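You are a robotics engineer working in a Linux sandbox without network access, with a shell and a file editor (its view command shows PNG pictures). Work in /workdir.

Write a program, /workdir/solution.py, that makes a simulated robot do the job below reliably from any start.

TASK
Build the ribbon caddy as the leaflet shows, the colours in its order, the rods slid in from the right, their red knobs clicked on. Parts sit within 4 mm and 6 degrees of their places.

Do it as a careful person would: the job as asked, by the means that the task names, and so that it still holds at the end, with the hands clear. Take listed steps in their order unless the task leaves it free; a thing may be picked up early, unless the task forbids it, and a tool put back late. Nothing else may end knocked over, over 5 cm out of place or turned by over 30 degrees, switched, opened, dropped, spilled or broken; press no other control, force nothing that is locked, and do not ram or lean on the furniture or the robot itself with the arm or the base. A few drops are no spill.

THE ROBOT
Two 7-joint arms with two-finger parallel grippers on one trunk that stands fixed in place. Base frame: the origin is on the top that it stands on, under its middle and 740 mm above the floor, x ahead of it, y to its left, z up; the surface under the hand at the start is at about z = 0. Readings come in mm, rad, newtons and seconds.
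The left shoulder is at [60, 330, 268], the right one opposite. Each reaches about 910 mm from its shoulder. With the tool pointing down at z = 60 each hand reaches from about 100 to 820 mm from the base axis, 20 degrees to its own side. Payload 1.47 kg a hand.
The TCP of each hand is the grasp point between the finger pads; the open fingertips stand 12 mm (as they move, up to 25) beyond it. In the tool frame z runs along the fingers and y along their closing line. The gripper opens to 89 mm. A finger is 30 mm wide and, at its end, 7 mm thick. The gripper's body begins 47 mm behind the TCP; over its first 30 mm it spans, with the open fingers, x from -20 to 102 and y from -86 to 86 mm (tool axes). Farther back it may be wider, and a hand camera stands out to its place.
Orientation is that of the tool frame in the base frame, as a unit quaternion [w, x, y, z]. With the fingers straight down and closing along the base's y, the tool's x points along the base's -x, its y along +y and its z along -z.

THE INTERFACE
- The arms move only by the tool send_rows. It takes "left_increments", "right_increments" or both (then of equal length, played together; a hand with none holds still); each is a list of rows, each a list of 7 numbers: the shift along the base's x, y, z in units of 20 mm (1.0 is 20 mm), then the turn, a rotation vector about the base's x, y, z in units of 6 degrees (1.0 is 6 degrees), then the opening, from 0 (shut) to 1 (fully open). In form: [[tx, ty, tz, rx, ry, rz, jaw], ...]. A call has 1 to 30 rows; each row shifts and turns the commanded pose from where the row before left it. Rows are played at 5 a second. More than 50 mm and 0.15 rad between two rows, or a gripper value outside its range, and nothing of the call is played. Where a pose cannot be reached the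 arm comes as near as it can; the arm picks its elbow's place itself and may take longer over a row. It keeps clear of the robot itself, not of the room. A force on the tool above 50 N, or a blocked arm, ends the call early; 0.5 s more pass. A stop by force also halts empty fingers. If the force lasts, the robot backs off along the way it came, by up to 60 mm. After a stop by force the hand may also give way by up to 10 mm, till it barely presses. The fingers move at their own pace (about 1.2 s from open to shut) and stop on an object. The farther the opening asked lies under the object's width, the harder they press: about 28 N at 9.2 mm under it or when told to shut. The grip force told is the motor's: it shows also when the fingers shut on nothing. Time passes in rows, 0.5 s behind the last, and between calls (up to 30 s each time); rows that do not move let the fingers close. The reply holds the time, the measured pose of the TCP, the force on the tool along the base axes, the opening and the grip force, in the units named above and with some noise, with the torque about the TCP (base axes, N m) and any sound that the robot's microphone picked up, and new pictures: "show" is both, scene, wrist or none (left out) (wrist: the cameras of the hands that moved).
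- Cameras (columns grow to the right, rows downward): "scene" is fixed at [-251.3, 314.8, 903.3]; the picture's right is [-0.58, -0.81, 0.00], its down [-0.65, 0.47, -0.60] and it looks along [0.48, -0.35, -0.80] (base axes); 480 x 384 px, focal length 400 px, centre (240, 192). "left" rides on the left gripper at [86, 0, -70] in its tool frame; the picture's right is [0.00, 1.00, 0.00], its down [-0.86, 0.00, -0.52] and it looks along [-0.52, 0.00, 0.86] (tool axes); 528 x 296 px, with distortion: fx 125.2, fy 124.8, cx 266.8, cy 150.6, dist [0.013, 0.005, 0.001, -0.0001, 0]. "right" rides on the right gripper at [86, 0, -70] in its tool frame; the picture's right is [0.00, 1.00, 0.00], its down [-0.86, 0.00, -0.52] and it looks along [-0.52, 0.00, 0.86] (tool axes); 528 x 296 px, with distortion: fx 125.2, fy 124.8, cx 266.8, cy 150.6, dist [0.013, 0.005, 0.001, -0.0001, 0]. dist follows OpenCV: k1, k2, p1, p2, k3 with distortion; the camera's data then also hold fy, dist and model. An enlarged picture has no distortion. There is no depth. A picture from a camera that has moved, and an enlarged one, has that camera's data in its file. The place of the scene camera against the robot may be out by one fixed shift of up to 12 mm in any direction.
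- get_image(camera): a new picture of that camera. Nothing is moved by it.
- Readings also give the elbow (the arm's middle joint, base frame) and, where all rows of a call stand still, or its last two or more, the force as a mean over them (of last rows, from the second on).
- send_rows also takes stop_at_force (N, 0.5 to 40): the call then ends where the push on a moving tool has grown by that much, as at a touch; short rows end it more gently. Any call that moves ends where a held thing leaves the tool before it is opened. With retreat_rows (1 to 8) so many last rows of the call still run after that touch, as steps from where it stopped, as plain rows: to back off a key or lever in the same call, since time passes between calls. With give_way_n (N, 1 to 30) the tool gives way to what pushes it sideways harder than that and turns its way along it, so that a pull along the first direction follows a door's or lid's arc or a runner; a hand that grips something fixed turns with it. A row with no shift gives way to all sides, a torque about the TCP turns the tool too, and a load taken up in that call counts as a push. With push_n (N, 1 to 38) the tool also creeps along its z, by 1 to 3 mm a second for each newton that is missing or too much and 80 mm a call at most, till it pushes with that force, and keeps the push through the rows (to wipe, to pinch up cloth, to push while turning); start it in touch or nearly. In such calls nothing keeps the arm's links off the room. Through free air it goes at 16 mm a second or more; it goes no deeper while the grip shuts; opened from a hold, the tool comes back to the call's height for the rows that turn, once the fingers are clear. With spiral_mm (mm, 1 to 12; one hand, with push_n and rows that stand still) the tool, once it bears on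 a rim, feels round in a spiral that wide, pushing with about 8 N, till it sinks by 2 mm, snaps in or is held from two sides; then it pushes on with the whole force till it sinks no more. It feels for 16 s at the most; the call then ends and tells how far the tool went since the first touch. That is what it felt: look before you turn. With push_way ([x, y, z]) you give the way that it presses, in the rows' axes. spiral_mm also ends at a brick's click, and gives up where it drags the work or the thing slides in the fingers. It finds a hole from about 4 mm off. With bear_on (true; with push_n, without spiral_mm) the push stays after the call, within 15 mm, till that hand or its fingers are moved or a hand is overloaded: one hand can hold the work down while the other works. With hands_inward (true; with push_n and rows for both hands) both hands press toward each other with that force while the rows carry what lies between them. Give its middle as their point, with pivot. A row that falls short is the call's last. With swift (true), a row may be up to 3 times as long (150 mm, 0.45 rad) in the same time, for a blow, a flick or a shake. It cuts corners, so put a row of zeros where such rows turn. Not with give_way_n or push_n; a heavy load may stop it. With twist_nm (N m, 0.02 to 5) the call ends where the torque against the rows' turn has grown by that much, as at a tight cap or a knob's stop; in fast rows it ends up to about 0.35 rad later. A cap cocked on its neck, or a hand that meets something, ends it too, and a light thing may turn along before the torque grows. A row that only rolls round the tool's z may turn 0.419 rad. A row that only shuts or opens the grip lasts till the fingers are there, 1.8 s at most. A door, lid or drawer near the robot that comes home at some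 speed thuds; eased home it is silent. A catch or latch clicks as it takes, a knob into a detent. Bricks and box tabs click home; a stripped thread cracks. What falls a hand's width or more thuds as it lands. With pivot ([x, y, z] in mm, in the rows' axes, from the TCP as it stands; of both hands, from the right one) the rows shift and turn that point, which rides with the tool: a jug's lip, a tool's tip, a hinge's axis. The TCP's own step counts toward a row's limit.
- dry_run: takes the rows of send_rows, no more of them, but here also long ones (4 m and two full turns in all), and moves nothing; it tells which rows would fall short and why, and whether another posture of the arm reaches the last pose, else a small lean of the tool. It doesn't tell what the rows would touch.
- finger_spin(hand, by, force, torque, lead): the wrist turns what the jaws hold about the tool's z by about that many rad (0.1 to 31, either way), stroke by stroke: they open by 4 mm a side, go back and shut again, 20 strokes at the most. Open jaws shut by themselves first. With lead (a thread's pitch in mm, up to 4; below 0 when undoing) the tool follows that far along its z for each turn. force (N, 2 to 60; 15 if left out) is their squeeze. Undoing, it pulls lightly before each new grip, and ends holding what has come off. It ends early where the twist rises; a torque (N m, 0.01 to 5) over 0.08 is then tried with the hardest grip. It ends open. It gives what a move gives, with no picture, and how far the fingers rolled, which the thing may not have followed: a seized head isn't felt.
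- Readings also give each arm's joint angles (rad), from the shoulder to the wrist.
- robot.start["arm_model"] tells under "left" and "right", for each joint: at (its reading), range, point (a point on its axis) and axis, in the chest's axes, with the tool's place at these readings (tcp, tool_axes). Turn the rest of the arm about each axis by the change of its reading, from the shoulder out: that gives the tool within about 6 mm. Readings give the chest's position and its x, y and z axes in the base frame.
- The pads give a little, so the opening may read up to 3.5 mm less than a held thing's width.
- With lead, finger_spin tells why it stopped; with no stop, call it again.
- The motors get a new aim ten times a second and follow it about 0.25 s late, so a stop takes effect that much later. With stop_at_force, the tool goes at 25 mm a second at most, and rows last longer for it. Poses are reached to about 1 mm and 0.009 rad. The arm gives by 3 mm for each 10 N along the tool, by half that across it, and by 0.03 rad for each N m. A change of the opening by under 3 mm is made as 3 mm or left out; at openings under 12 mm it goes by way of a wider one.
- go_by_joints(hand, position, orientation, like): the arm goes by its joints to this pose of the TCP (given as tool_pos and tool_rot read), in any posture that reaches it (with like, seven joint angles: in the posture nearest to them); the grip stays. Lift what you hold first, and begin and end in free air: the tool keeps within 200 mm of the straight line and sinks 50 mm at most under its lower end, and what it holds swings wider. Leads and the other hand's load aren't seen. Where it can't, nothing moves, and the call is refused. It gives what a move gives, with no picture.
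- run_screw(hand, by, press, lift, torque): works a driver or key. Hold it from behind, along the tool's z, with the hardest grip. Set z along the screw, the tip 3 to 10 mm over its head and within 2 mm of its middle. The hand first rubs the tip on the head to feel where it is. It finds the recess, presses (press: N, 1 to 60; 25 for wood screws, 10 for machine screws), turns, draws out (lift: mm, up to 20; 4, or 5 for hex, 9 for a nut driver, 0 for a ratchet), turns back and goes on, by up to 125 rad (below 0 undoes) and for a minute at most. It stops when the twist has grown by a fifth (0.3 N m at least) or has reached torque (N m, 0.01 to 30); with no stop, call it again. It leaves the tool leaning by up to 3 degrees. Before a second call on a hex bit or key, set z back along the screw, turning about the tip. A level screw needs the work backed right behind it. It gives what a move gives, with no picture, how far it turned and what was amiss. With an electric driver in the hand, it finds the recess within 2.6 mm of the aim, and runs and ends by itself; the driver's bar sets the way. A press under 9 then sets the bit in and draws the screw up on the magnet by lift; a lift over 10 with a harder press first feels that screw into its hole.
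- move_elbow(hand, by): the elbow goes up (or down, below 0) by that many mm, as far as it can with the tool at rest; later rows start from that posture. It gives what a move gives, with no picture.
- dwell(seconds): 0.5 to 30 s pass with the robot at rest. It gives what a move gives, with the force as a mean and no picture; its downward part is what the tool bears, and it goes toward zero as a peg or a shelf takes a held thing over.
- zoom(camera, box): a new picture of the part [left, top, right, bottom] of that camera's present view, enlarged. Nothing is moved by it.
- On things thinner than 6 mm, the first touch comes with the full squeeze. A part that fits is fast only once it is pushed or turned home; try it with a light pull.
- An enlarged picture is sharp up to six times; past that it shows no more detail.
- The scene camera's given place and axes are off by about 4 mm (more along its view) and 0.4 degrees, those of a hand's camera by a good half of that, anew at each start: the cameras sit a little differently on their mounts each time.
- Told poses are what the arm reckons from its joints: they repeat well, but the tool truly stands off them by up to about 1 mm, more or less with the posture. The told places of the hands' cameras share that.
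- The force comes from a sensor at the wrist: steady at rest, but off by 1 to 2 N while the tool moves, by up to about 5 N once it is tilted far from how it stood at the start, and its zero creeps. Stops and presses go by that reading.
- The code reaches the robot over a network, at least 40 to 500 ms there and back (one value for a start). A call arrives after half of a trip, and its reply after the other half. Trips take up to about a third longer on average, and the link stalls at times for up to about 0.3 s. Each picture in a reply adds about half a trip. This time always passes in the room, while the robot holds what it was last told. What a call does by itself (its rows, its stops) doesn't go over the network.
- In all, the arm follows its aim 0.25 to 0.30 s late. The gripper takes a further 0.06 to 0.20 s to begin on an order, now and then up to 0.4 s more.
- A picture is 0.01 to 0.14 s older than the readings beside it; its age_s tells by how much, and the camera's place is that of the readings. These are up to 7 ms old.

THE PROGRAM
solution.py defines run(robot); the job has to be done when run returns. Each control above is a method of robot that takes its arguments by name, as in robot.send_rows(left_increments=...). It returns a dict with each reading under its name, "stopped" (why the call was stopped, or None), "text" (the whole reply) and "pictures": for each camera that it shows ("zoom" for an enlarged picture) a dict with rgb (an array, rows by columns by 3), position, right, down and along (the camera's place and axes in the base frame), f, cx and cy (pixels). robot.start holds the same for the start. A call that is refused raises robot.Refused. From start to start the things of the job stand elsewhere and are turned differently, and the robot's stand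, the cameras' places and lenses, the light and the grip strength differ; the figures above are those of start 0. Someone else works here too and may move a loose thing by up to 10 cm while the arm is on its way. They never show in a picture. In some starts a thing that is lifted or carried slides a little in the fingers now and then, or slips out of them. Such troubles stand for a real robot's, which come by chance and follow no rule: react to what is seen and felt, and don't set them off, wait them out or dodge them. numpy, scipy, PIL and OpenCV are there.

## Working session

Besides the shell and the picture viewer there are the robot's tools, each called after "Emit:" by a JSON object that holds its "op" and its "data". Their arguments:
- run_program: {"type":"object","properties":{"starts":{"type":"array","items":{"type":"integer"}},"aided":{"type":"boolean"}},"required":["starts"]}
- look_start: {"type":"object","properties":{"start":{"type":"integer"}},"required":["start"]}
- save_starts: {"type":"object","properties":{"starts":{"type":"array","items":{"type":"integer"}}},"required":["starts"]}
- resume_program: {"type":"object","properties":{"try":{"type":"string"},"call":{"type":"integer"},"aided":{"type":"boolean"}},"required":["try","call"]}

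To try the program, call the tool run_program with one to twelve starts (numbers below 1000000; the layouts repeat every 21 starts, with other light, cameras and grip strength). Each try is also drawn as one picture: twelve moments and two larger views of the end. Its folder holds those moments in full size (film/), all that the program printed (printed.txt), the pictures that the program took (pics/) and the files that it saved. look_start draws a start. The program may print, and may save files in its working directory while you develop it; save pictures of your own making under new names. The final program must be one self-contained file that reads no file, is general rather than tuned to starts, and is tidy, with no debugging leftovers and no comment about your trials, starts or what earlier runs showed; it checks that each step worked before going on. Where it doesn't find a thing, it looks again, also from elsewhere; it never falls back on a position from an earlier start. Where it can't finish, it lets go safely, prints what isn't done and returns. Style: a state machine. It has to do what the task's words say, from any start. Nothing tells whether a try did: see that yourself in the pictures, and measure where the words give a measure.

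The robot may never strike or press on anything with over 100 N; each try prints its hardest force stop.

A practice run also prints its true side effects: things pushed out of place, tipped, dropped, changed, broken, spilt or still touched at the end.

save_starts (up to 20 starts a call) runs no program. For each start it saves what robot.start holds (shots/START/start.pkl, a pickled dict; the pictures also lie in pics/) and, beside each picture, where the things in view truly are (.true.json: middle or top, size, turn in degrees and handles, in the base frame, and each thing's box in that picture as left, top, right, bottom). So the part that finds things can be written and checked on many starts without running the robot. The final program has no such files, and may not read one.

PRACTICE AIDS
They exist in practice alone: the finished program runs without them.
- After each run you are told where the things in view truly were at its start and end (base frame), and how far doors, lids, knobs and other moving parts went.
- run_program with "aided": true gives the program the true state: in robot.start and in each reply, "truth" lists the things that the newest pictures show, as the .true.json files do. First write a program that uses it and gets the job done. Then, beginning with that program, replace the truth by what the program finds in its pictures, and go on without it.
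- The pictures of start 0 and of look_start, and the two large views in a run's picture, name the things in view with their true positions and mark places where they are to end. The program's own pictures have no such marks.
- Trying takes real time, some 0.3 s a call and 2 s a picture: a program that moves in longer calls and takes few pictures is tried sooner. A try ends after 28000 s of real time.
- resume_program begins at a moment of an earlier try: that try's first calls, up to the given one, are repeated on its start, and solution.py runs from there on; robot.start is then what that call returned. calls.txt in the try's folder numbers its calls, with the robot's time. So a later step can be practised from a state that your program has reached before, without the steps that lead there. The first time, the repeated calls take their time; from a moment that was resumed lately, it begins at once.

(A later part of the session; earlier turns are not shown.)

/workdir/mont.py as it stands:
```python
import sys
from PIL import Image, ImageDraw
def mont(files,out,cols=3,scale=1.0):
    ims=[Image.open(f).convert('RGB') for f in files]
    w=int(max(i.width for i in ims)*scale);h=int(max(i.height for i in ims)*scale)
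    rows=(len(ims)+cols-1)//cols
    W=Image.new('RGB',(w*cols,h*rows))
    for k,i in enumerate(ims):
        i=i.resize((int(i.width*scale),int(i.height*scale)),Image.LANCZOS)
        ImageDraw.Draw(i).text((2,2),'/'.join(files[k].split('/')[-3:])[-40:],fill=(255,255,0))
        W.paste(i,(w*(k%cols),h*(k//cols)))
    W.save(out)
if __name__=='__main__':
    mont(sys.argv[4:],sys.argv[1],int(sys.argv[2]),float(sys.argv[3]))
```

View /tmp/m1.png

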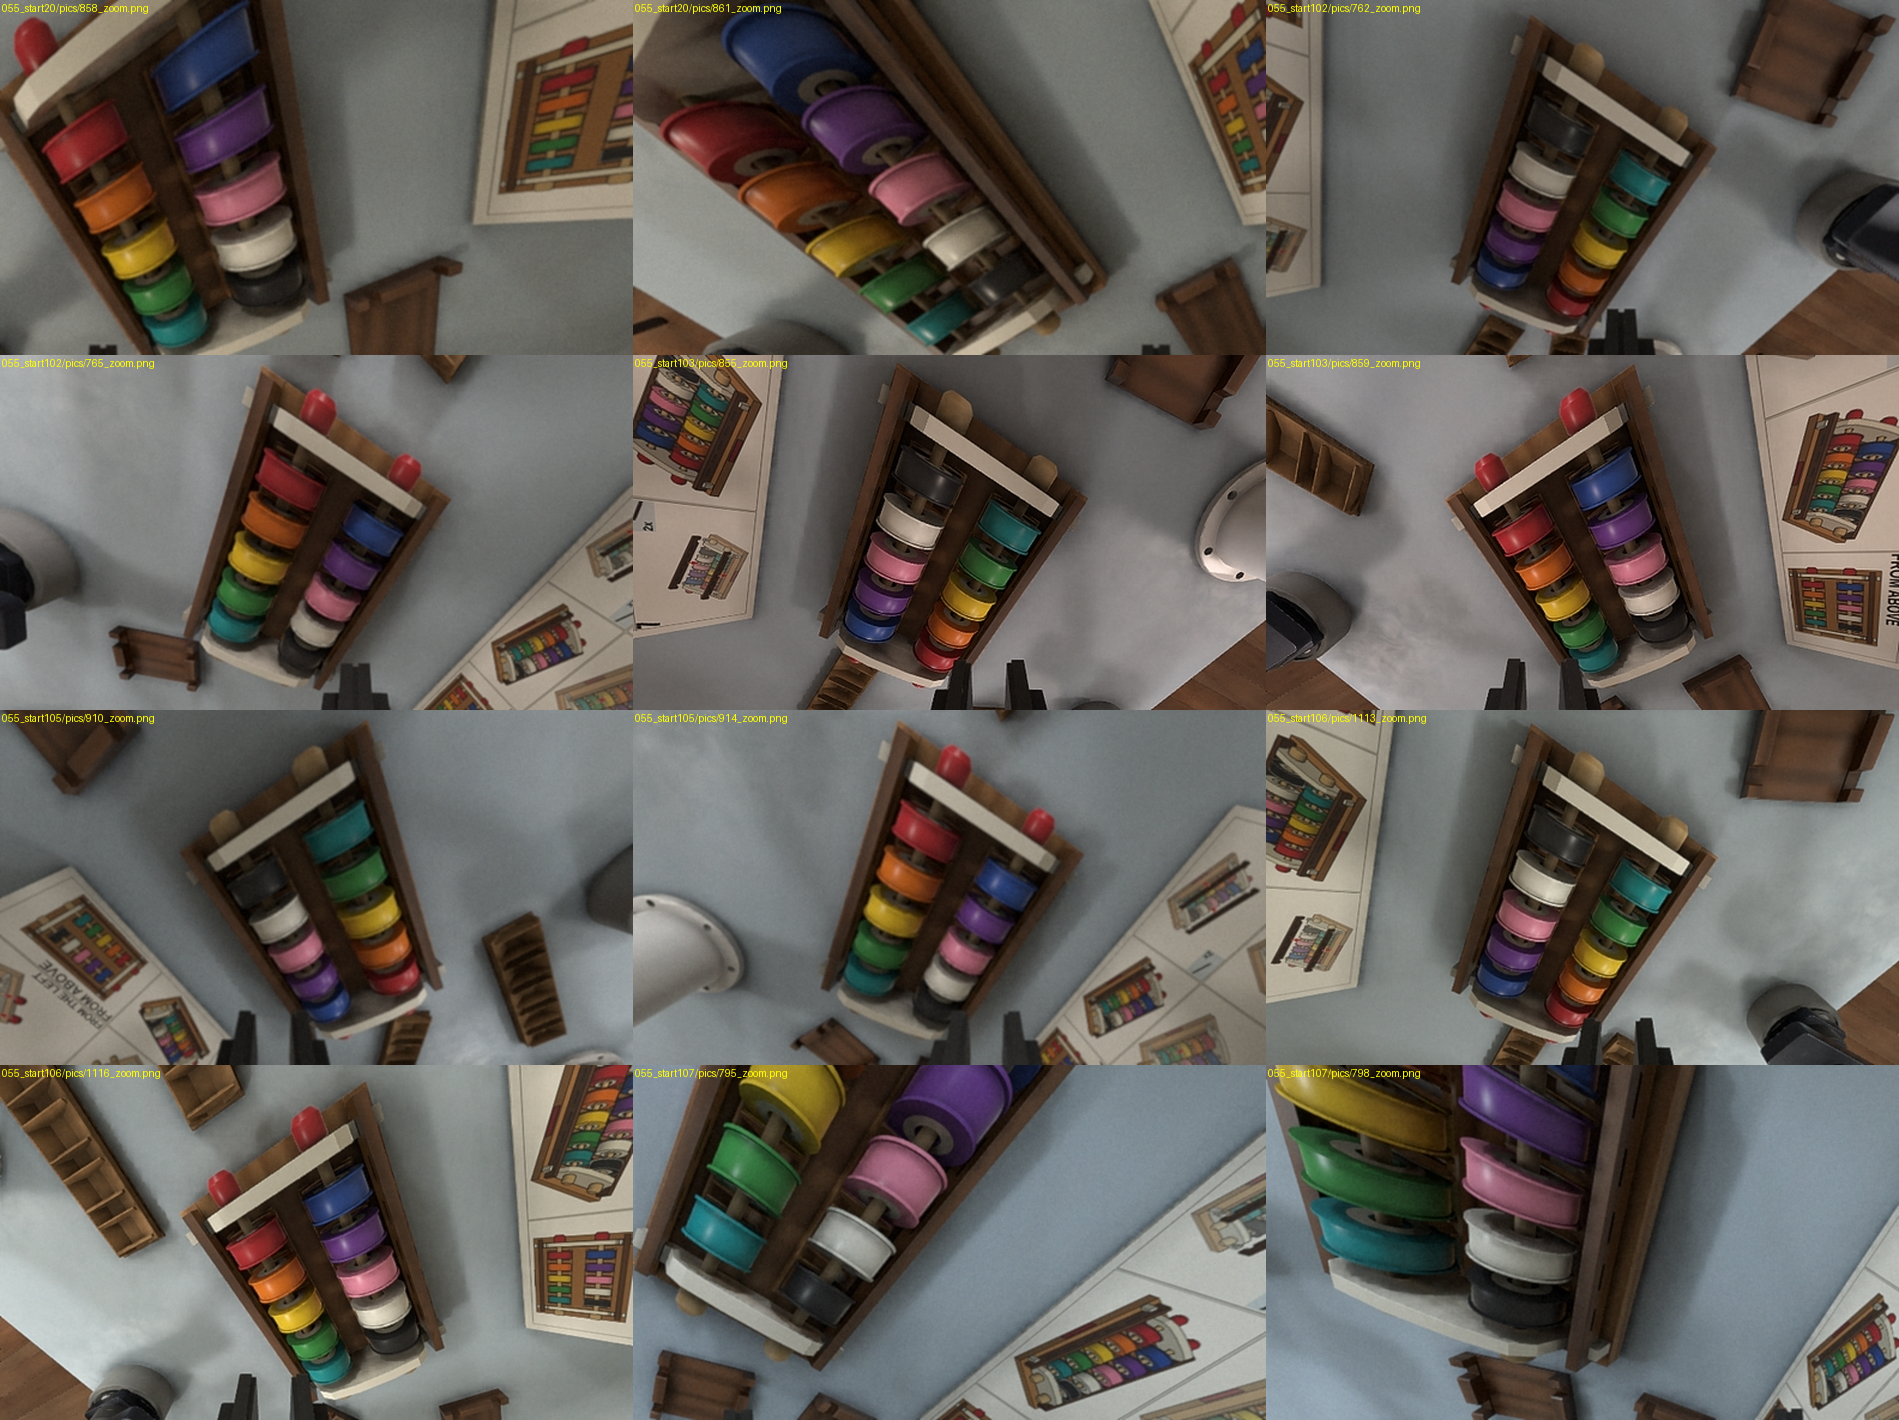

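View /tmp/m2.png

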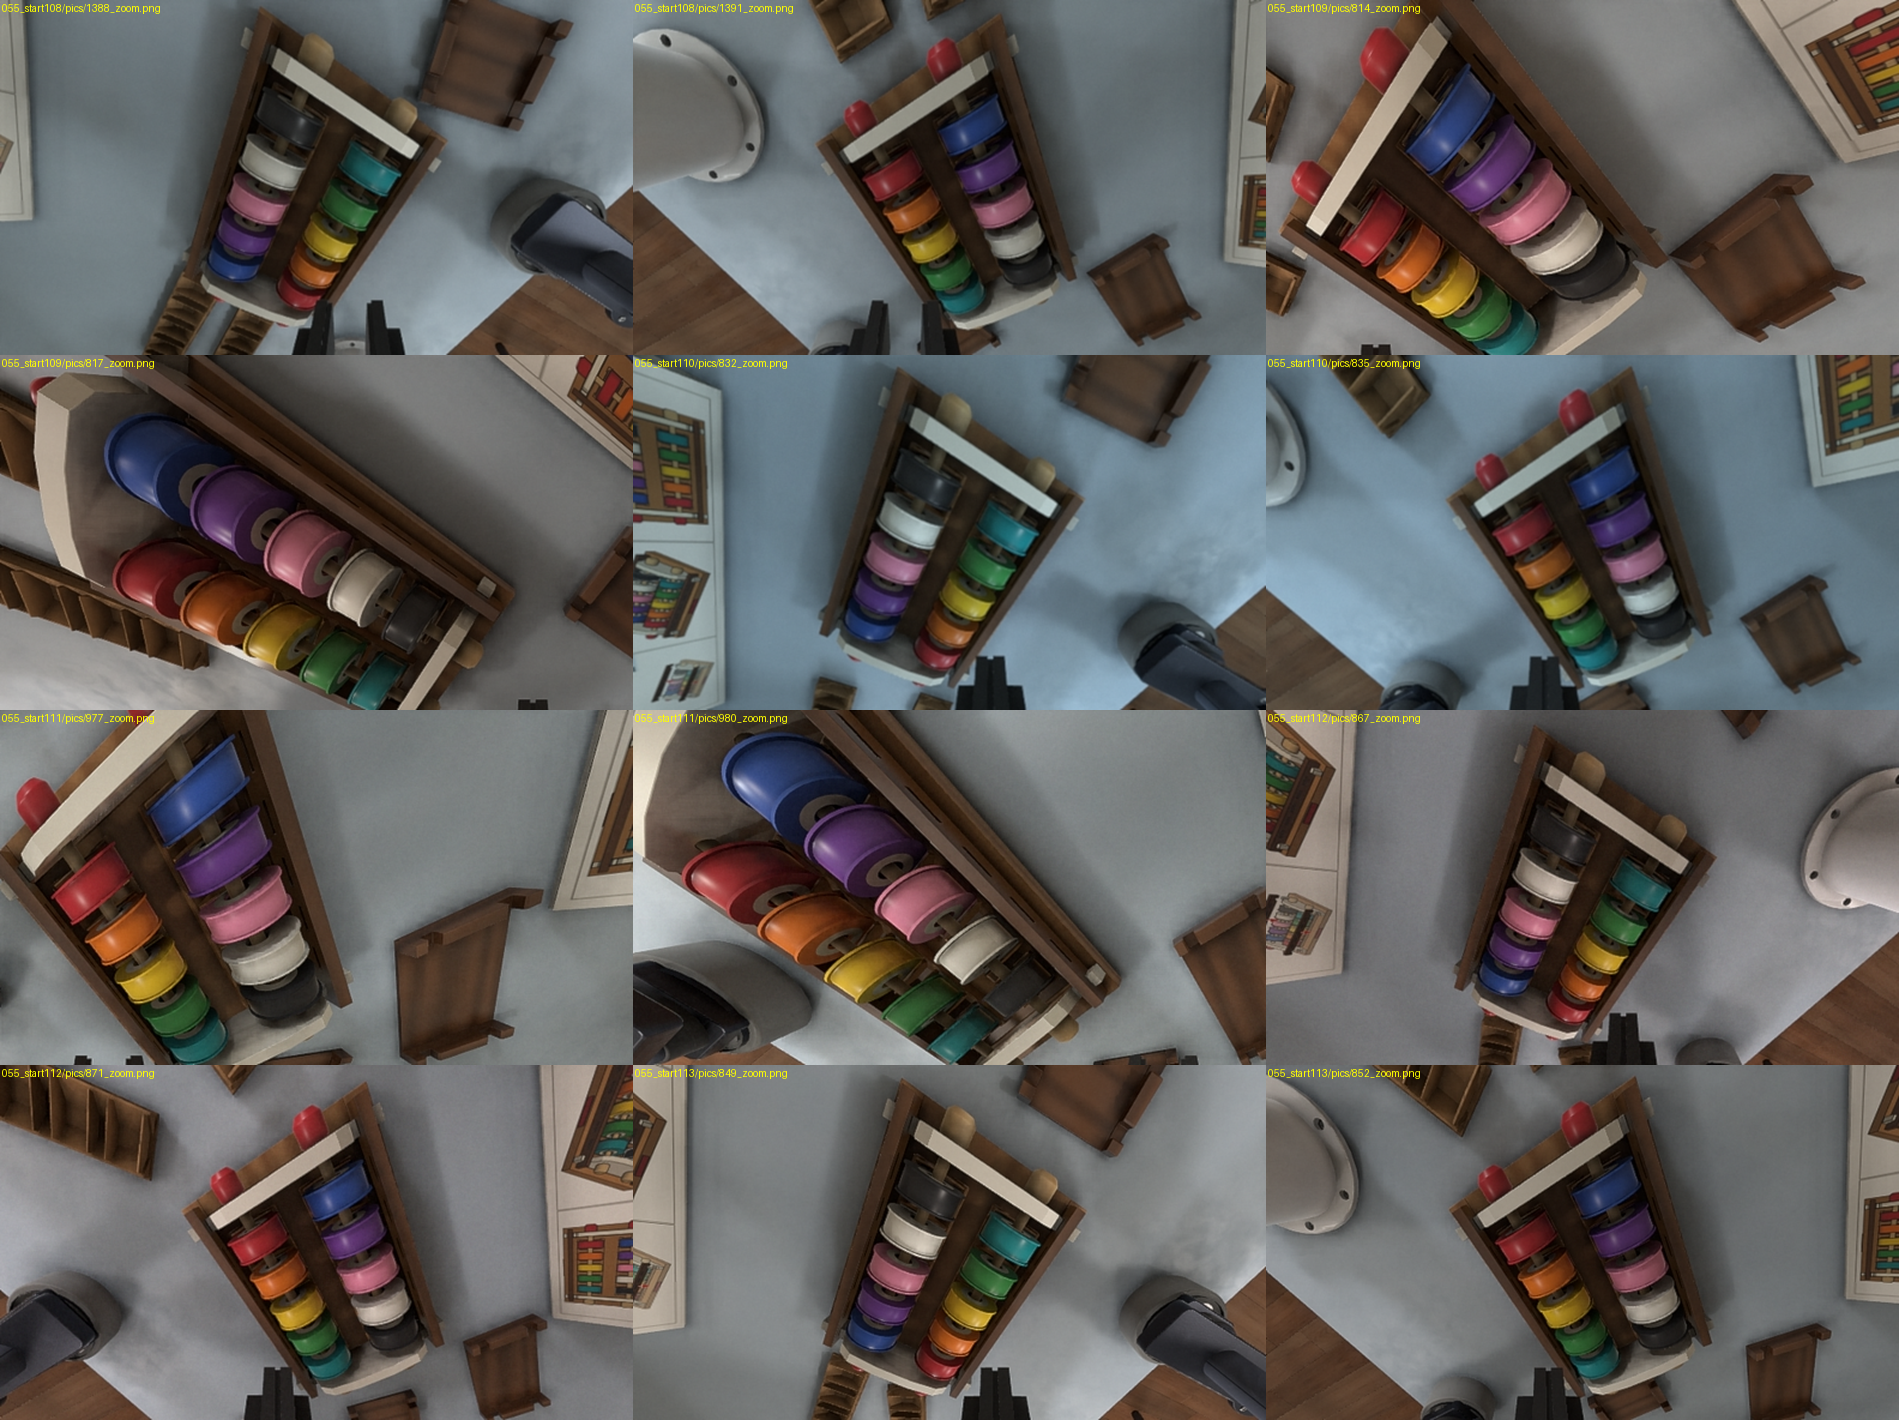

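```bash
cd /workdir && python3 mont.py /tmp/m1.png 4 0.9 $(for s in 20 107 111; do ls runs/055_start$s/pics/*.png | sort -V | tail -6 | head -4; done); ls runs/055_start108/pics/*.png | sort -V | awk -F'[/_]' '{printf "%s ",$5}'; ls runs/055_start108/
```

```text
000 000 000 003 007 011 014 018 025 029 032 036 040 043 050 053 057 065 069 073 077 081 085 090 092 095 107 114 116 119 133 136 137 142 150 153 157 160 163 170 178 181 184 187 191 196 199 203 206 210 215 219 224 227 229 237 240 241 261 264 266 269 277 279 280 289 290 293 295 297 305 307 308 318 319 324 326 328 339 341 342 350 351 354 357 359 366 368 369 378 379 384 386 388 403 405 406 414 415 418 420 422 428 430 431 439 440 445 447 450 464 466 467 476 477 480 482 484 494 496 497 506 507 512 514 516 521 523 524 533 534 537 539 541 546 548 549 557 558 563 565 567 573 575 576 584 585 589 591 594 600 602 603 611 612 616 618 620 631 633 634 635 638 639 663 664 667 669 671 678 680 681 682 685 686 710 711 716 718 721 729 732 735 738 741 744 747 750 753 756 761 764 768 771 774 777 780 784 788 790 792 801 803 804 805 806 818 821 823 825 836 838 839 840 841 860 862 863 864 865 890 893 895 897 908 910 911 912 913 919 921 922 923 924 946 950 952 954 960 963 966 969 972 977 982 985 988 991 996 999 1002 1005 1009 1012 1021 1023 1025 1035 1037 1038 1039 1040 1078 1079 1082 1084 1088 1090 1093 1107 1109 1110 1111 1112 1130 1134 1136 1138 1147 1150 1151 1152 1153 1159 1161 1162 1163 1164 1175 1178 1180 1182 1189 1192 1195 1198 1201 1204 1207 1210 1214 1217 1220 1225 1228 1231 1234 1238 1246 1248 1250 1264 1266 1267 1268 1269 1306 1307 1312 1314 1316 1324 1326 1327 1345 1348 1351 1353 1355 1365 1367 1368 1380 1383 1388 1391 calls.txt
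film
film.png
pics
printed.txt
solution.py
```

View /tmp/m1.png

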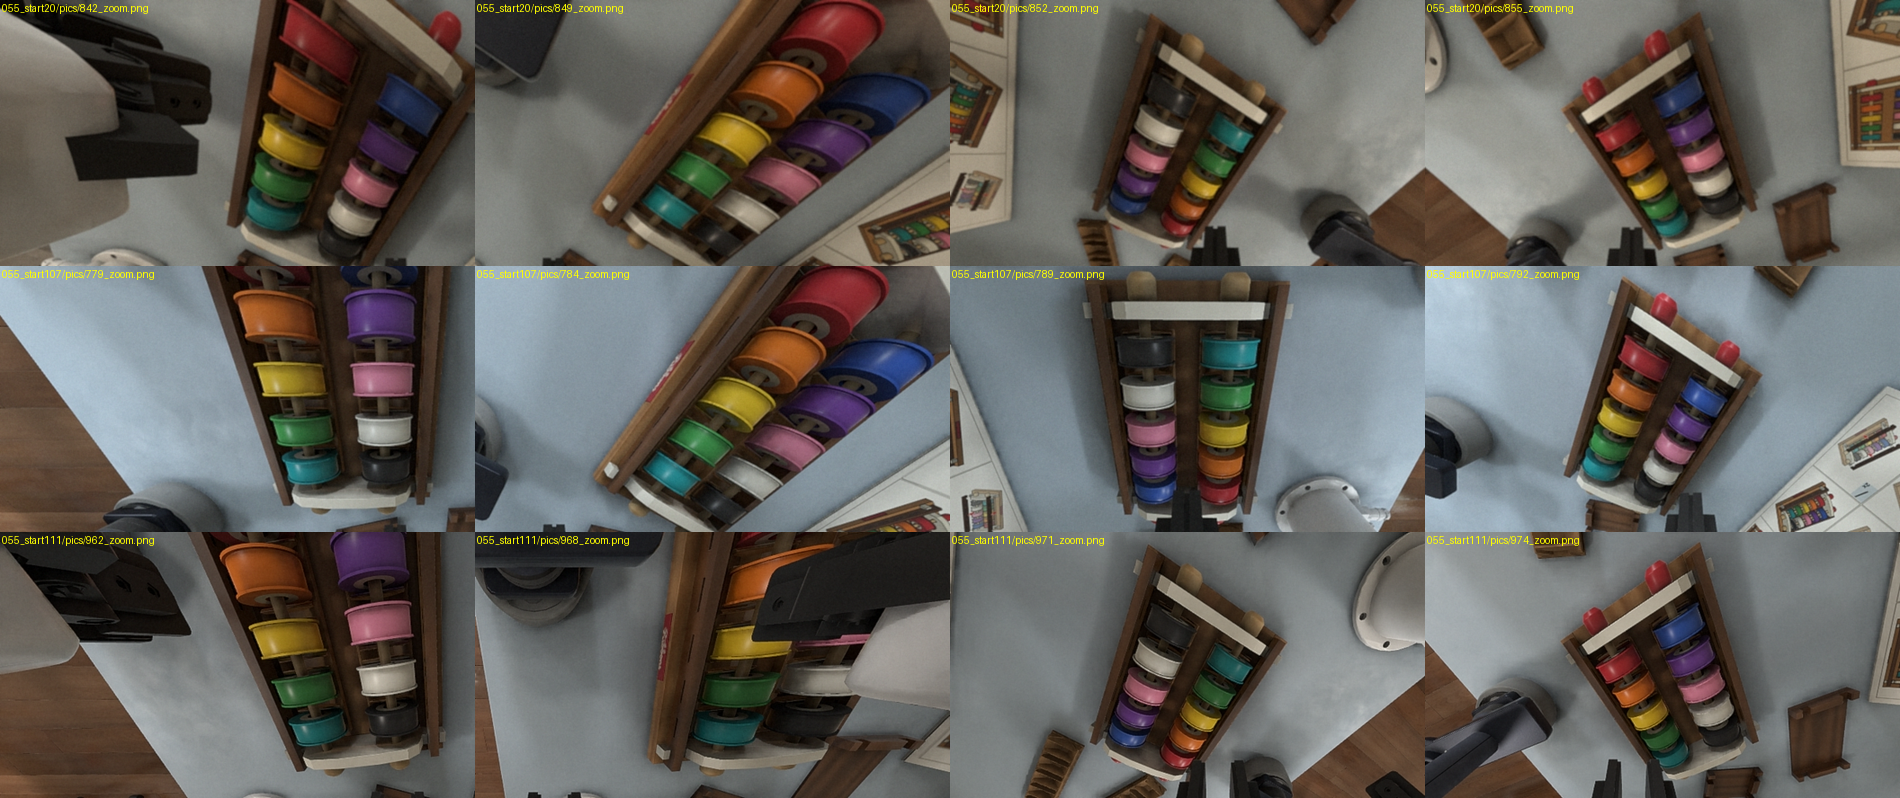

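```bash
cd /workdir && python3 mont.py /tmp/m1.png 5 0.72 $(for n in 721 788 792 804 806 818 821 823 825 839 841 863 865 890 893 895 897 911 913 922 924 946 950 952 954; do echo runs/055_start108/pics/${n}_zoom.png; done); python3 mont.py /tmp/m2.png 5 0.72 $(for n in 1009 1012 1021 1023 1025 1038 1040 1079 1084 1088 1090 1093 1110 1112 1130 1134 1136 1138 1151 1153 1162 1164 1175 1178 1180 1182 1246 1250 1267 1269; do echo runs/055_start108/pics/${n}_zoom.png; done)
```

```text
(no output)
```

View /tmp/m1.png

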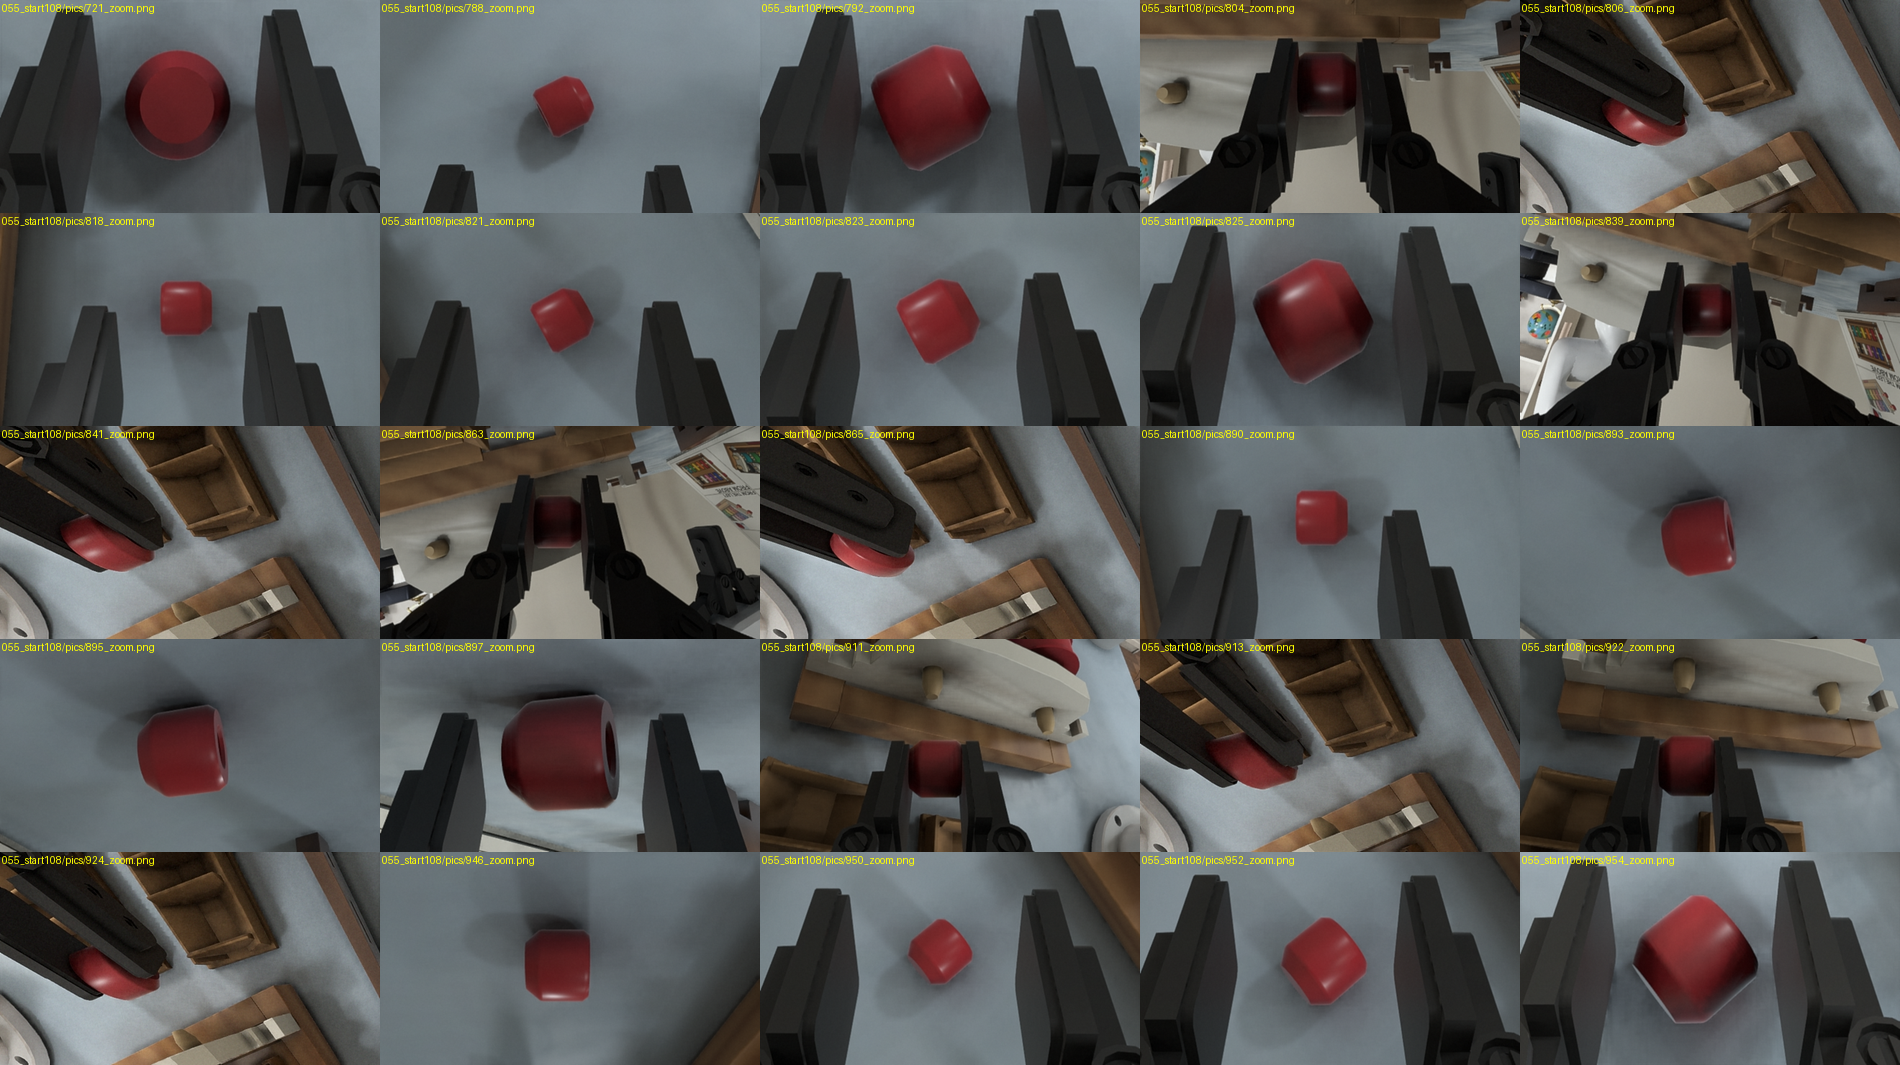

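View /tmp/m2.png

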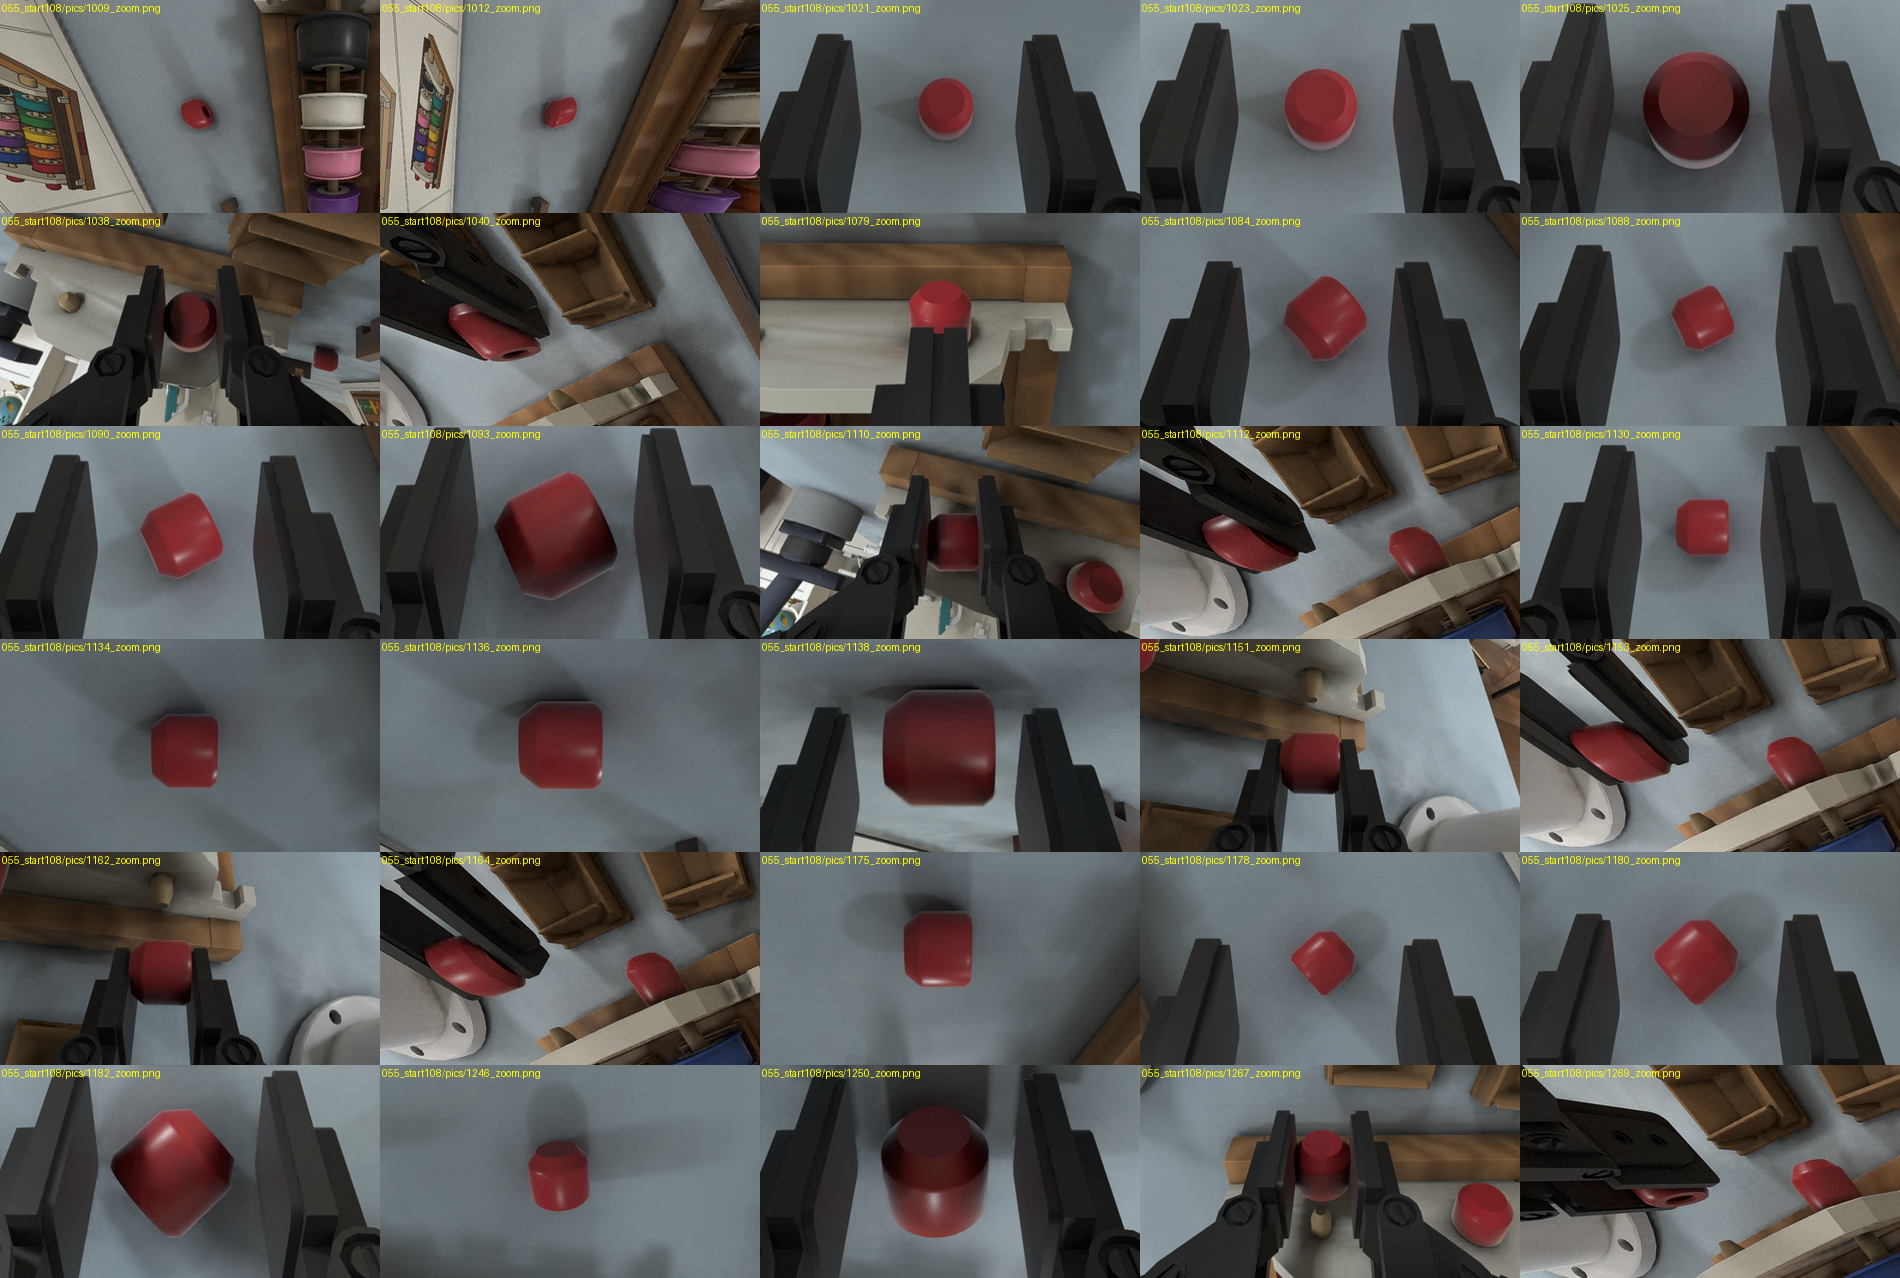

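```bash
cd /workdir && sed -n 1,306p src/40_view.py; cat runs/055_start108/pics/790_zoom.json
```

```text
# ---------------------------------------------------------------------------
# Pictures: colours, outlines and the fitting of poses
# ---------------------------------------------------------------------------

# A colour is told by its tint (log red over blue, log green over the two), once the camera's cast is taken
# out, and by its log brightness over the table's.
TABLE_TINT = np.array([-0.1, 0.0])
# name: hue (the tint's direction), (least, most) strength of the tint, tolerance across it, (least, most) brightness
COLOURS = {
    "table": (180, (0.01, 0.22), 0.06, (-1.0, 0.8)),
    "cream": (6, (0.01, 0.25), 0.06, (-1.2, 1.0)),
    "beech": (7, (0.27, 0.62), 0.05, (-0.7, 1.0)),
    "shaded beech": (7, (0.25, 0.65), 0.06, (-1.8, 1.0)),
    "oak": (1, (0.38, 1.20), 0.10, (-1.6, 0.8)),
    "walnut": (-4, (0.15, 0.72), 0.07, (-2.2, -0.25)),
    "glossy walnut": (-4, (0.12, 1.00), 0.08, (-3.0, 0.0)),
    "label": (-29, (0.35, 1.70), 0.16, (-2.4, 0.6)),
    "red": (-29, (0.62, 1.90), 0.17, (-1.8, 0.8)),
    "rosy": (-25, (0.12, 1.90), 0.17, (-2.5, 0.9)),
    "orange": (2, (0.92, 2.10), 0.16, (-1.2, 0.9)),
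    "yellow": (19, (0.70, 2.30), 0.17, (-1.4, 0.9)),
    "green": (94, (0.28, 1.10), 0.22, (-1.8, 0.6)),
    "teal": (154, (0.40, 1.80), 0.20, (-1.8, 0.6)),
    "blue": (189, (0.42, 1.50), 0.16, (-2.0, 0.6)),
    "purple": (251, (0.28, 1.00), 0.18, (-2.0, 0.6)),
    "pink": (-41, (0.22, 0.78), 0.13, (-1.2, 0.9)),
    "white": (6, (0.01, 0.28), 0.08, (-0.9, 1.0)),
    "black": (-3, (-0.05, 0.36), 0.10, (-4.0, -0.72)),
}
BURN_OUT = ("white", "cream")  # in strong light these lose their tint


def tints(rgb):
    level = np.log(np.asarray(rgb, np.float32) + 6)
    red, green, blue = np.moveaxis(level, -1, 0)
    return np.stack([red - blue, green - (red + blue) / 2, level.max(-1)], -1)


def table_tint(rgb):
    """The tint and brightness of the table, which is the bluest of the pale things in a picture."""
    values = tints(cv2.blur(rgb, (3, 3))[::3, ::3]).reshape(-1, 3)
    pale = (np.abs(values[:, 0]) < 0.6) & (np.abs(values[:, 1]) < 0.15) & (values[:, 2] > np.log(60))
    values = values[pale] if pale.sum() > 50 else values
    least, most = np.percentile(values[:, 0], [8, 40])
    return np.median(values[(values[:, 0] >= least) & (values[:, 0] <= most)], axis=0)


def within(value, least, most, softness):
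    return np.clip(0.5 + np.minimum(value - least, most - value) / softness, 0, 1)


def sample(picture, pixels):
    """The picture's values at a two-dimensional array of pixels."""
    pixels = np.clip(pixels, -10, 2000).astype(np.float32)
    return cv2.remap(picture, pixels, None, cv2.INTER_LINEAR, borderMode=cv2.BORDER_REPLICATE)


def camera_pose(picture):
    pose = shift(picture["position"])
    axes = np.c_[picture["right"], picture["down"], picture["along"]]
    pose[:3, :3] = Rotation.from_matrix(axes).as_matrix()
    return pose


class Offset:
    """How a camera or a panel truly stands off its told pose, with the doubt about that along and about its axes."""

    MOUNT, POSTURE, LEAN = (1.5, 1.5, 2.0, 0.2, 0.2, 0.2), (1.0, 1.0, 1.0, 0.1, 0.1, 0.1), (0, 0, 0, 0, 1.0, 0)

    def __init__(self, spread):
        self.pose, self.doubt = np.eye(4), np.diag(np.square(spread))


class View:
    """An enlarged picture from a hand's camera, with the grippers as they stood."""

    def __init__(self, picture, arm, offset=None):
        self.arm, self.rgb = arm, np.ascontiguousarray(picture["rgb"])
        self.smooth = cv2.GaussianBlur(self.rgb.astype(np.float32), (0, 0), 0.7)
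        self.focal, self.centre = picture["f"], np.array([picture["cx"], picture["cy"]]) - 0.5
        self.told_camera = camera_pose(picture)
        self.offset = offset or Offset(Offset.POSTURE)
        self.brightness = table_tint(self.rgb)[2]
        self.grippers = [arm.gripper(), arm.other.gripper()]

    @property
    def camera(self):
        return self.told_camera @ self.arm.mount.pose @ self.offset.pose

    def project(self, points):
        """Pixels and depths of points; those behind the camera land far outside the picture."""
        local = apply(inverse(self.camera), points)
        depth = np.maximum(local[..., 2], 1e-3)
        return self.focal * local[..., :2] / depth[..., None] + self.centre, depth

    def rays(self, pixels):
        return np.c_[(pixels - self.centre) / self.focal, np.ones(len(pixels))] @ self.camera[:3, :3].T

    def shows(self, pixels, border=0):
        return ((pixels >= border) & (pixels <= np.array(self.rgb.shape[1::-1]) - 1 - border)).all(-1)

    def likeness(self, rgb, colour):
        """From 0 to 1: how well these values of the picture agree with the colour."""
        hue, (least, most), across, (darkest, brightest) = COLOURS[colour]
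        values = tints(rgb)
        seen = values[..., :2] - (self.arm.table_tint - TABLE_TINT)
        way = turn(Z, hue)[:2, 0]
        like = (within(seen @ way, least, most, 0.03 + 0.12 * most)
                * within(seen @ (-way[1], way[0]), -across, across, 0.6 * across)
                * within(values[..., 2] - self.brightness, darkest, brightest, 0.25))
        return np.maximum(like, within(rgb.min(-1), 240, np.inf, 10)) if colour in BURN_OUT else like

    def colour_map(self, *colours):
        return np.max([self.likeness(self.smooth, colour) for colour in colours], axis=0).astype(np.float32)

    def unhidden(self, points, things, owner=None):
        """Which points no gripper and none of the things hides, leaving aside the one that they lie on."""
        free = np.ones(len(points), bool)
        for thing in (*self.grippers, *things):
            if thing is not owner:
                free &= thing.hit(place(self.camera), points) > 0.995
        return free

    def open_pixels(self, things):
        """1 where the picture shows the room and 0 where it shows a gripper or one of the things."""
        height, width = self.rgb.shape[:2]
        pixels = np.mgrid[2:height:4, 2:width:4][::-1].transpose(1, 2, 0)
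        free = self.unhidden(place(self.camera) + 1000 * self.rays(pixels.reshape(-1, 2)), things)
        return cv2.resize(free.reshape(pixels.shape[:2]).astype(np.float32), (width, height))

    def surface(self, thing, others):
        """How well the picture agrees with the thing's colour, at a spread of the spots where the thing should show."""
        eye, points = place(self.camera), apply(thing.pose, thing.shape.inner)
        points = eye + np.minimum(thing.hit(eye, points), 1)[:, None] * (points - eye)
        points = points[np.linalg.norm(apply(inverse(thing.pose), points)[:, 1:], axis=1) >= thing.shape.hub]
        pixels = self.project(points)[0]
        pixels = pixels[self.shows(pixels) & self.unhidden(points, others, thing)]
        return self.likeness(sample(self.smooth, pixels[None])[0], thing.colour) if len(pixels) else np.zeros(0)

    def outline(self, thing, others):
        """Points of the thing's outline that should show here, with their pixels, outward normals and mm a pixel."""
        shape, eye = thing.shape, place(self.camera)
        sight = unit(shape.points - apply(inverse(thing.pose), eye))
        facing = -np.array([(faces * sight).sum(1) for faces in (shape.first_faces, shape.second_faces)])
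        # A flat face seen at a glancing angle may mirror the table, so that either of its edges looks like the outline.
        glancing = (facing.max(0) < 0.33) & ((shape.first_faces * shape.second_faces).sum(1) < 0.1)
        rim = ((facing[0] > 0) != (facing[1] > 0)) & ~glancing
        outward = unit(np.cross(shape.tangents[rim], sight[rim]))
        outward *= np.sign((outward * (shape.first_faces + shape.second_faces)[rim]).sum(1))[:, None]
        points, outward = apply(thing.pose, shape.points[rim]), outward @ thing.pose[:3, :3].T
        pixels, depth = self.project(points)
        along = unit(self.project(points + shape.tangents[rim] @ thing.pose[:3, :3].T)[0] - pixels)
        normals = along[:, ::-1] * (1, -1)
        normals *= np.sign((normals * (self.project(points + outward)[0] - pixels)).sum(1))[:, None]
        keep = self.shows(pixels, 4) & np.isinf(thing.hit(eye, points + 0.3 * outward))
        keep &= np.isinf(thing.hit(eye, points + 1.5 * outward))
        for side in (-1.0, 1.0):
            keep[keep] = self.unhidden((points + side * outward)[keep], others, thing)
        return points[keep], pixels[keep], normals[keep], depth[keep] / self.focal

    def edges(self, pixels, normals, reach, colour):
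        """How far out along each normal the colour ends, within reach, in pixels; NaN where it does not."""
        span = int(min(reach.max(), 60)) + 5
        steps = np.arange(-span, span + 0.1, 0.5)
        lines = pixels[:, None] + steps[None, :, None] * normals[:, None]
        along = (normals[:, ::-1] * (1, -1))[:, None]
        profile = np.mean([sample(self.smooth, lines + k * along) for k in (-1.5, 0, 1.5)], axis=0)
        like = ndimage.uniform_filter1d(self.likeness(profile, colour), 3, axis=1)
        slope = np.linalg.norm(ndimage.gaussian_filter1d(profile, 1.5, axis=1, order=1), axis=2)
        before, after = np.roll(slope, 1, 1), np.roll(slope, -1, 1)
        score = np.roll(like, 5, 1) * (1.25 - np.roll(like, -5, 1)) * np.sqrt(np.maximum(slope - 0.5, 0))
        score *= (slope >= before) & (slope > after) & (np.abs(steps) <= np.minimum(reach, span - 4)[:, None])
        best = (np.arange(len(pixels)), (score * (1 - 0.5 * (steps / reach[:, None]) ** 2)).argmax(1))
        fine = 0.25 * (after - before)[best] / np.maximum((2 * slope - before - after)[best], 1e-6)
        return np.where(score[best] > 0.25, steps[best[1]] + fine, np.nan)


class Match:
    """A thing's outline in one view, each point paired with the plane of sight through the edge found for it."""

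    def __init__(self, view, thing, others, reach):
        self.view, self.thing, self.body = view, thing, thing.carrier or thing
        points, pixels, normals, scale = view.outline(thing, others)
        out = view.edges(pixels, normals, np.maximum(reach / scale, 2.0), thing.edge_colour) if len(points) else scale
        found = np.isfinite(out)
        pixels = pixels + np.nan_to_num(out)[:, None] * normals
        self.expected = unit(np.cross(view.rays(pixels), view.rays(pixels + normals[:, ::-1] * (1, -1))))
        self.points = apply(inverse(thing.pose), points[found])
        self.planes = self.expected[found] @ view.camera[:3, :3]
        self.noise = 0.1 + 0.5 * scale[found]

    def misses(self):
        """The points and the planes' normals in the base frame, and how far each point is off its plane."""
        points, planes = apply(self.thing.pose, self.points), self.planes @ self.view.camera[:3, :3].T
        return points, planes, ((points - place(self.view.camera)) * planes).sum(1)

    def borne_out(self):
        """The normals of the planes on which their points now lie."""
        _, planes, miss = self.misses()
        return planes[np.abs(miss) < 0.4 + 2 * self.noise]

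    def closeness(self):
        """From 0 to 1: how exactly the outline lies on edges."""
        return np.maximum(1 - np.abs(self.misses()[2]), 0).sum() / max(len(self.expected), 20)


def outline_share(matches):
    """The share of an outline that lies on edges.

    The worst direction counts by half, since the sides of a long thing still fit when it has moved along them.
    """
    found = np.vstack([match.borne_out() for match in matches])
    expected = np.vstack([match.expected for match in matches])
    share = len(found) / max(len(expected), 20)
    ways = np.transpose([apply(turn(Z, angle), X) for angle in range(0, 180, 10)])
    by_way = (np.square(found @ ways).sum(0) + 3 * share) / (np.square(expected @ ways).sum(0) + 3)
    return (share + by_way.min()) / 2


SWELL = 0.25


def twist_pose(twist):
    return shift(twist[:3]) @ spin(np.radians(twist[3:]))


def twist_slopes(frame, points, planes):
    """How the misses grow with shifts along and turns about the axes of a frame."""
    axes = frame[:3, :3]
    return np.c_[planes @ axes, np.radians(np.cross(points - place(frame), planes) @ axes)]


def fit(doubts, views, others=(), reach=6.0, offsets=()):
    """Move things till their outlines lie on the edges in the views.

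    doubts holds for each thing the covariance of its pose, along and about its own axes through its middle. The
    given offsets of cameras are corrected as well, and for the length of the fit a panel may lean in its groove.
    Gives for each thing the share of its outline that was found where it now stands.
    """
    riders = [other for other in others if other.carrier in doubts]
    offsets = [*offsets, *(rider.lean for rider in riders)]
    unknowns = [*doubts, *offsets]
    columns = {one: slice(6 * k, 6 * k + 6) for k, one in enumerate(unknowns)}
    total = np.zeros(6 * len(unknowns))
    doubt = block_diag(*doubts.values(), *(offset.doubt for offset in offsets))
    stiffness = np.linalg.inv(doubt + 1e-8 * np.eye(len(total)))
    reaches = [reach] + [reach * 0.55 ** k for k in range(8) if reach * 0.55 ** k > 1.5] + [1.5]
    for width in reaches:
        matches = [Match(view, piece, others, width) for view in views for piece in (*doubts, *riders)]
        for softness in (0.5 * width, 0.25 * width, 0.1 * width, 0.0):
            normal, pull = stiffness.copy(), stiffness @ total
            for match in matches:
                points, planes, miss = match.misses()
                slopes = np.zeros((len(miss), len(total)))
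                frame = match.body.pose @ shift(match.body.shape.middle)
                slopes[:, columns[match.body]] = twist_slopes(frame, points, planes)
                if match.thing in riders:
                    slopes[:, columns[match.thing.lean]] = twist_slopes(match.thing.pose, points, planes)
                for offset in (match.view.offset, match.view.arm.mount):
                    if offset in columns:
                        slopes[:, columns[offset]] = -twist_slopes(match.view.camera, points, planes)
                weight = 1 / (1 + (miss / (match.noise + softness)) ** 2) / (2 * match.noise) ** 2
                # Blur may swell or shrink a whole outline a little, which must not pass for a change of distance.
                swell, firmness = weight @ slopes, weight.sum() + 1 / SWELL ** 2
                normal += slopes.T @ (weight[:, None] * slopes) - np.outer(swell, swell) / firmness
                pull += slopes.T @ (weight * miss) - swell * (weight @ miss) / firmness
            step = -np.linalg.solve(normal, pull)
            total += step
            for thing in doubts:
                middle = thing.shape.middle
                thing.pose = thing.pose @ shift(middle) @ twist_pose(step[columns[thing]]) @ shift(-middle)
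            for offset in offsets:
                offset.pose = offset.pose @ twist_pose(step[columns[offset]])
    shares = {thing: outline_share([match for match in matches if match.body is thing]) for thing in doubts}
    for rider in riders:
        rider.lean.pose = np.eye(4)
    return shares


def fill(thing, views, others):
    """The share of the visible surface of the thing and its contents that has the right colour."""
    values = np.concatenate([view.surface(piece, others) for view in views for piece in thing.with_contents(others)])
    return float(values.sum() / max(len(values), 10))


def spill(thing, view, others):
    """The share of the thing's outline beyond which its colour goes on, as it does at a false fit to an inner edge."""
    _, pixels, normals, scale = view.outline(thing, others)
    beyond = pixels + normals * (3 + 2 / scale[:, None])
    return float(view.likeness(sample(view.smooth, beyond[None]), thing.colour).mean()) if len(pixels) else 0.0


def best_fit(thing, doubt, guesses, views, others, reach):
    """Fit the thing from one guess after another till one agrees well; gives the best one's share and fill."""
    found = []
    for guess in guesses:
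        thing.pose = guess
        share, filled = fit({thing: doubt}, views, others, reach)[thing], fill(thing, views, others)
        spilt = np.mean([spill(thing, view, others) for view in views])
        found.append((share * filled * (1 - 0.6 * spilt) + 0.05 * (not found), share, filled, thing.pose))
        if share > 0.8 and filled > 0.6 and (spilt < 0.25 or len(found) == 1):
            break
    _, share, filled, thing.pose = max(found, key=lambda entry: entry[0])
    return share, filled


{"position": [199.0, -202.0, 194.6], "right": [-0.5546, 0.8321, 0.0025], "down": [0.8073, 0.5388, -0.2408], "along": [-0.2017, -0.1315, -0.9706], "f": 750.5, "cx": 255.0, "cy": 81.1, "age_s": 0.08}
```

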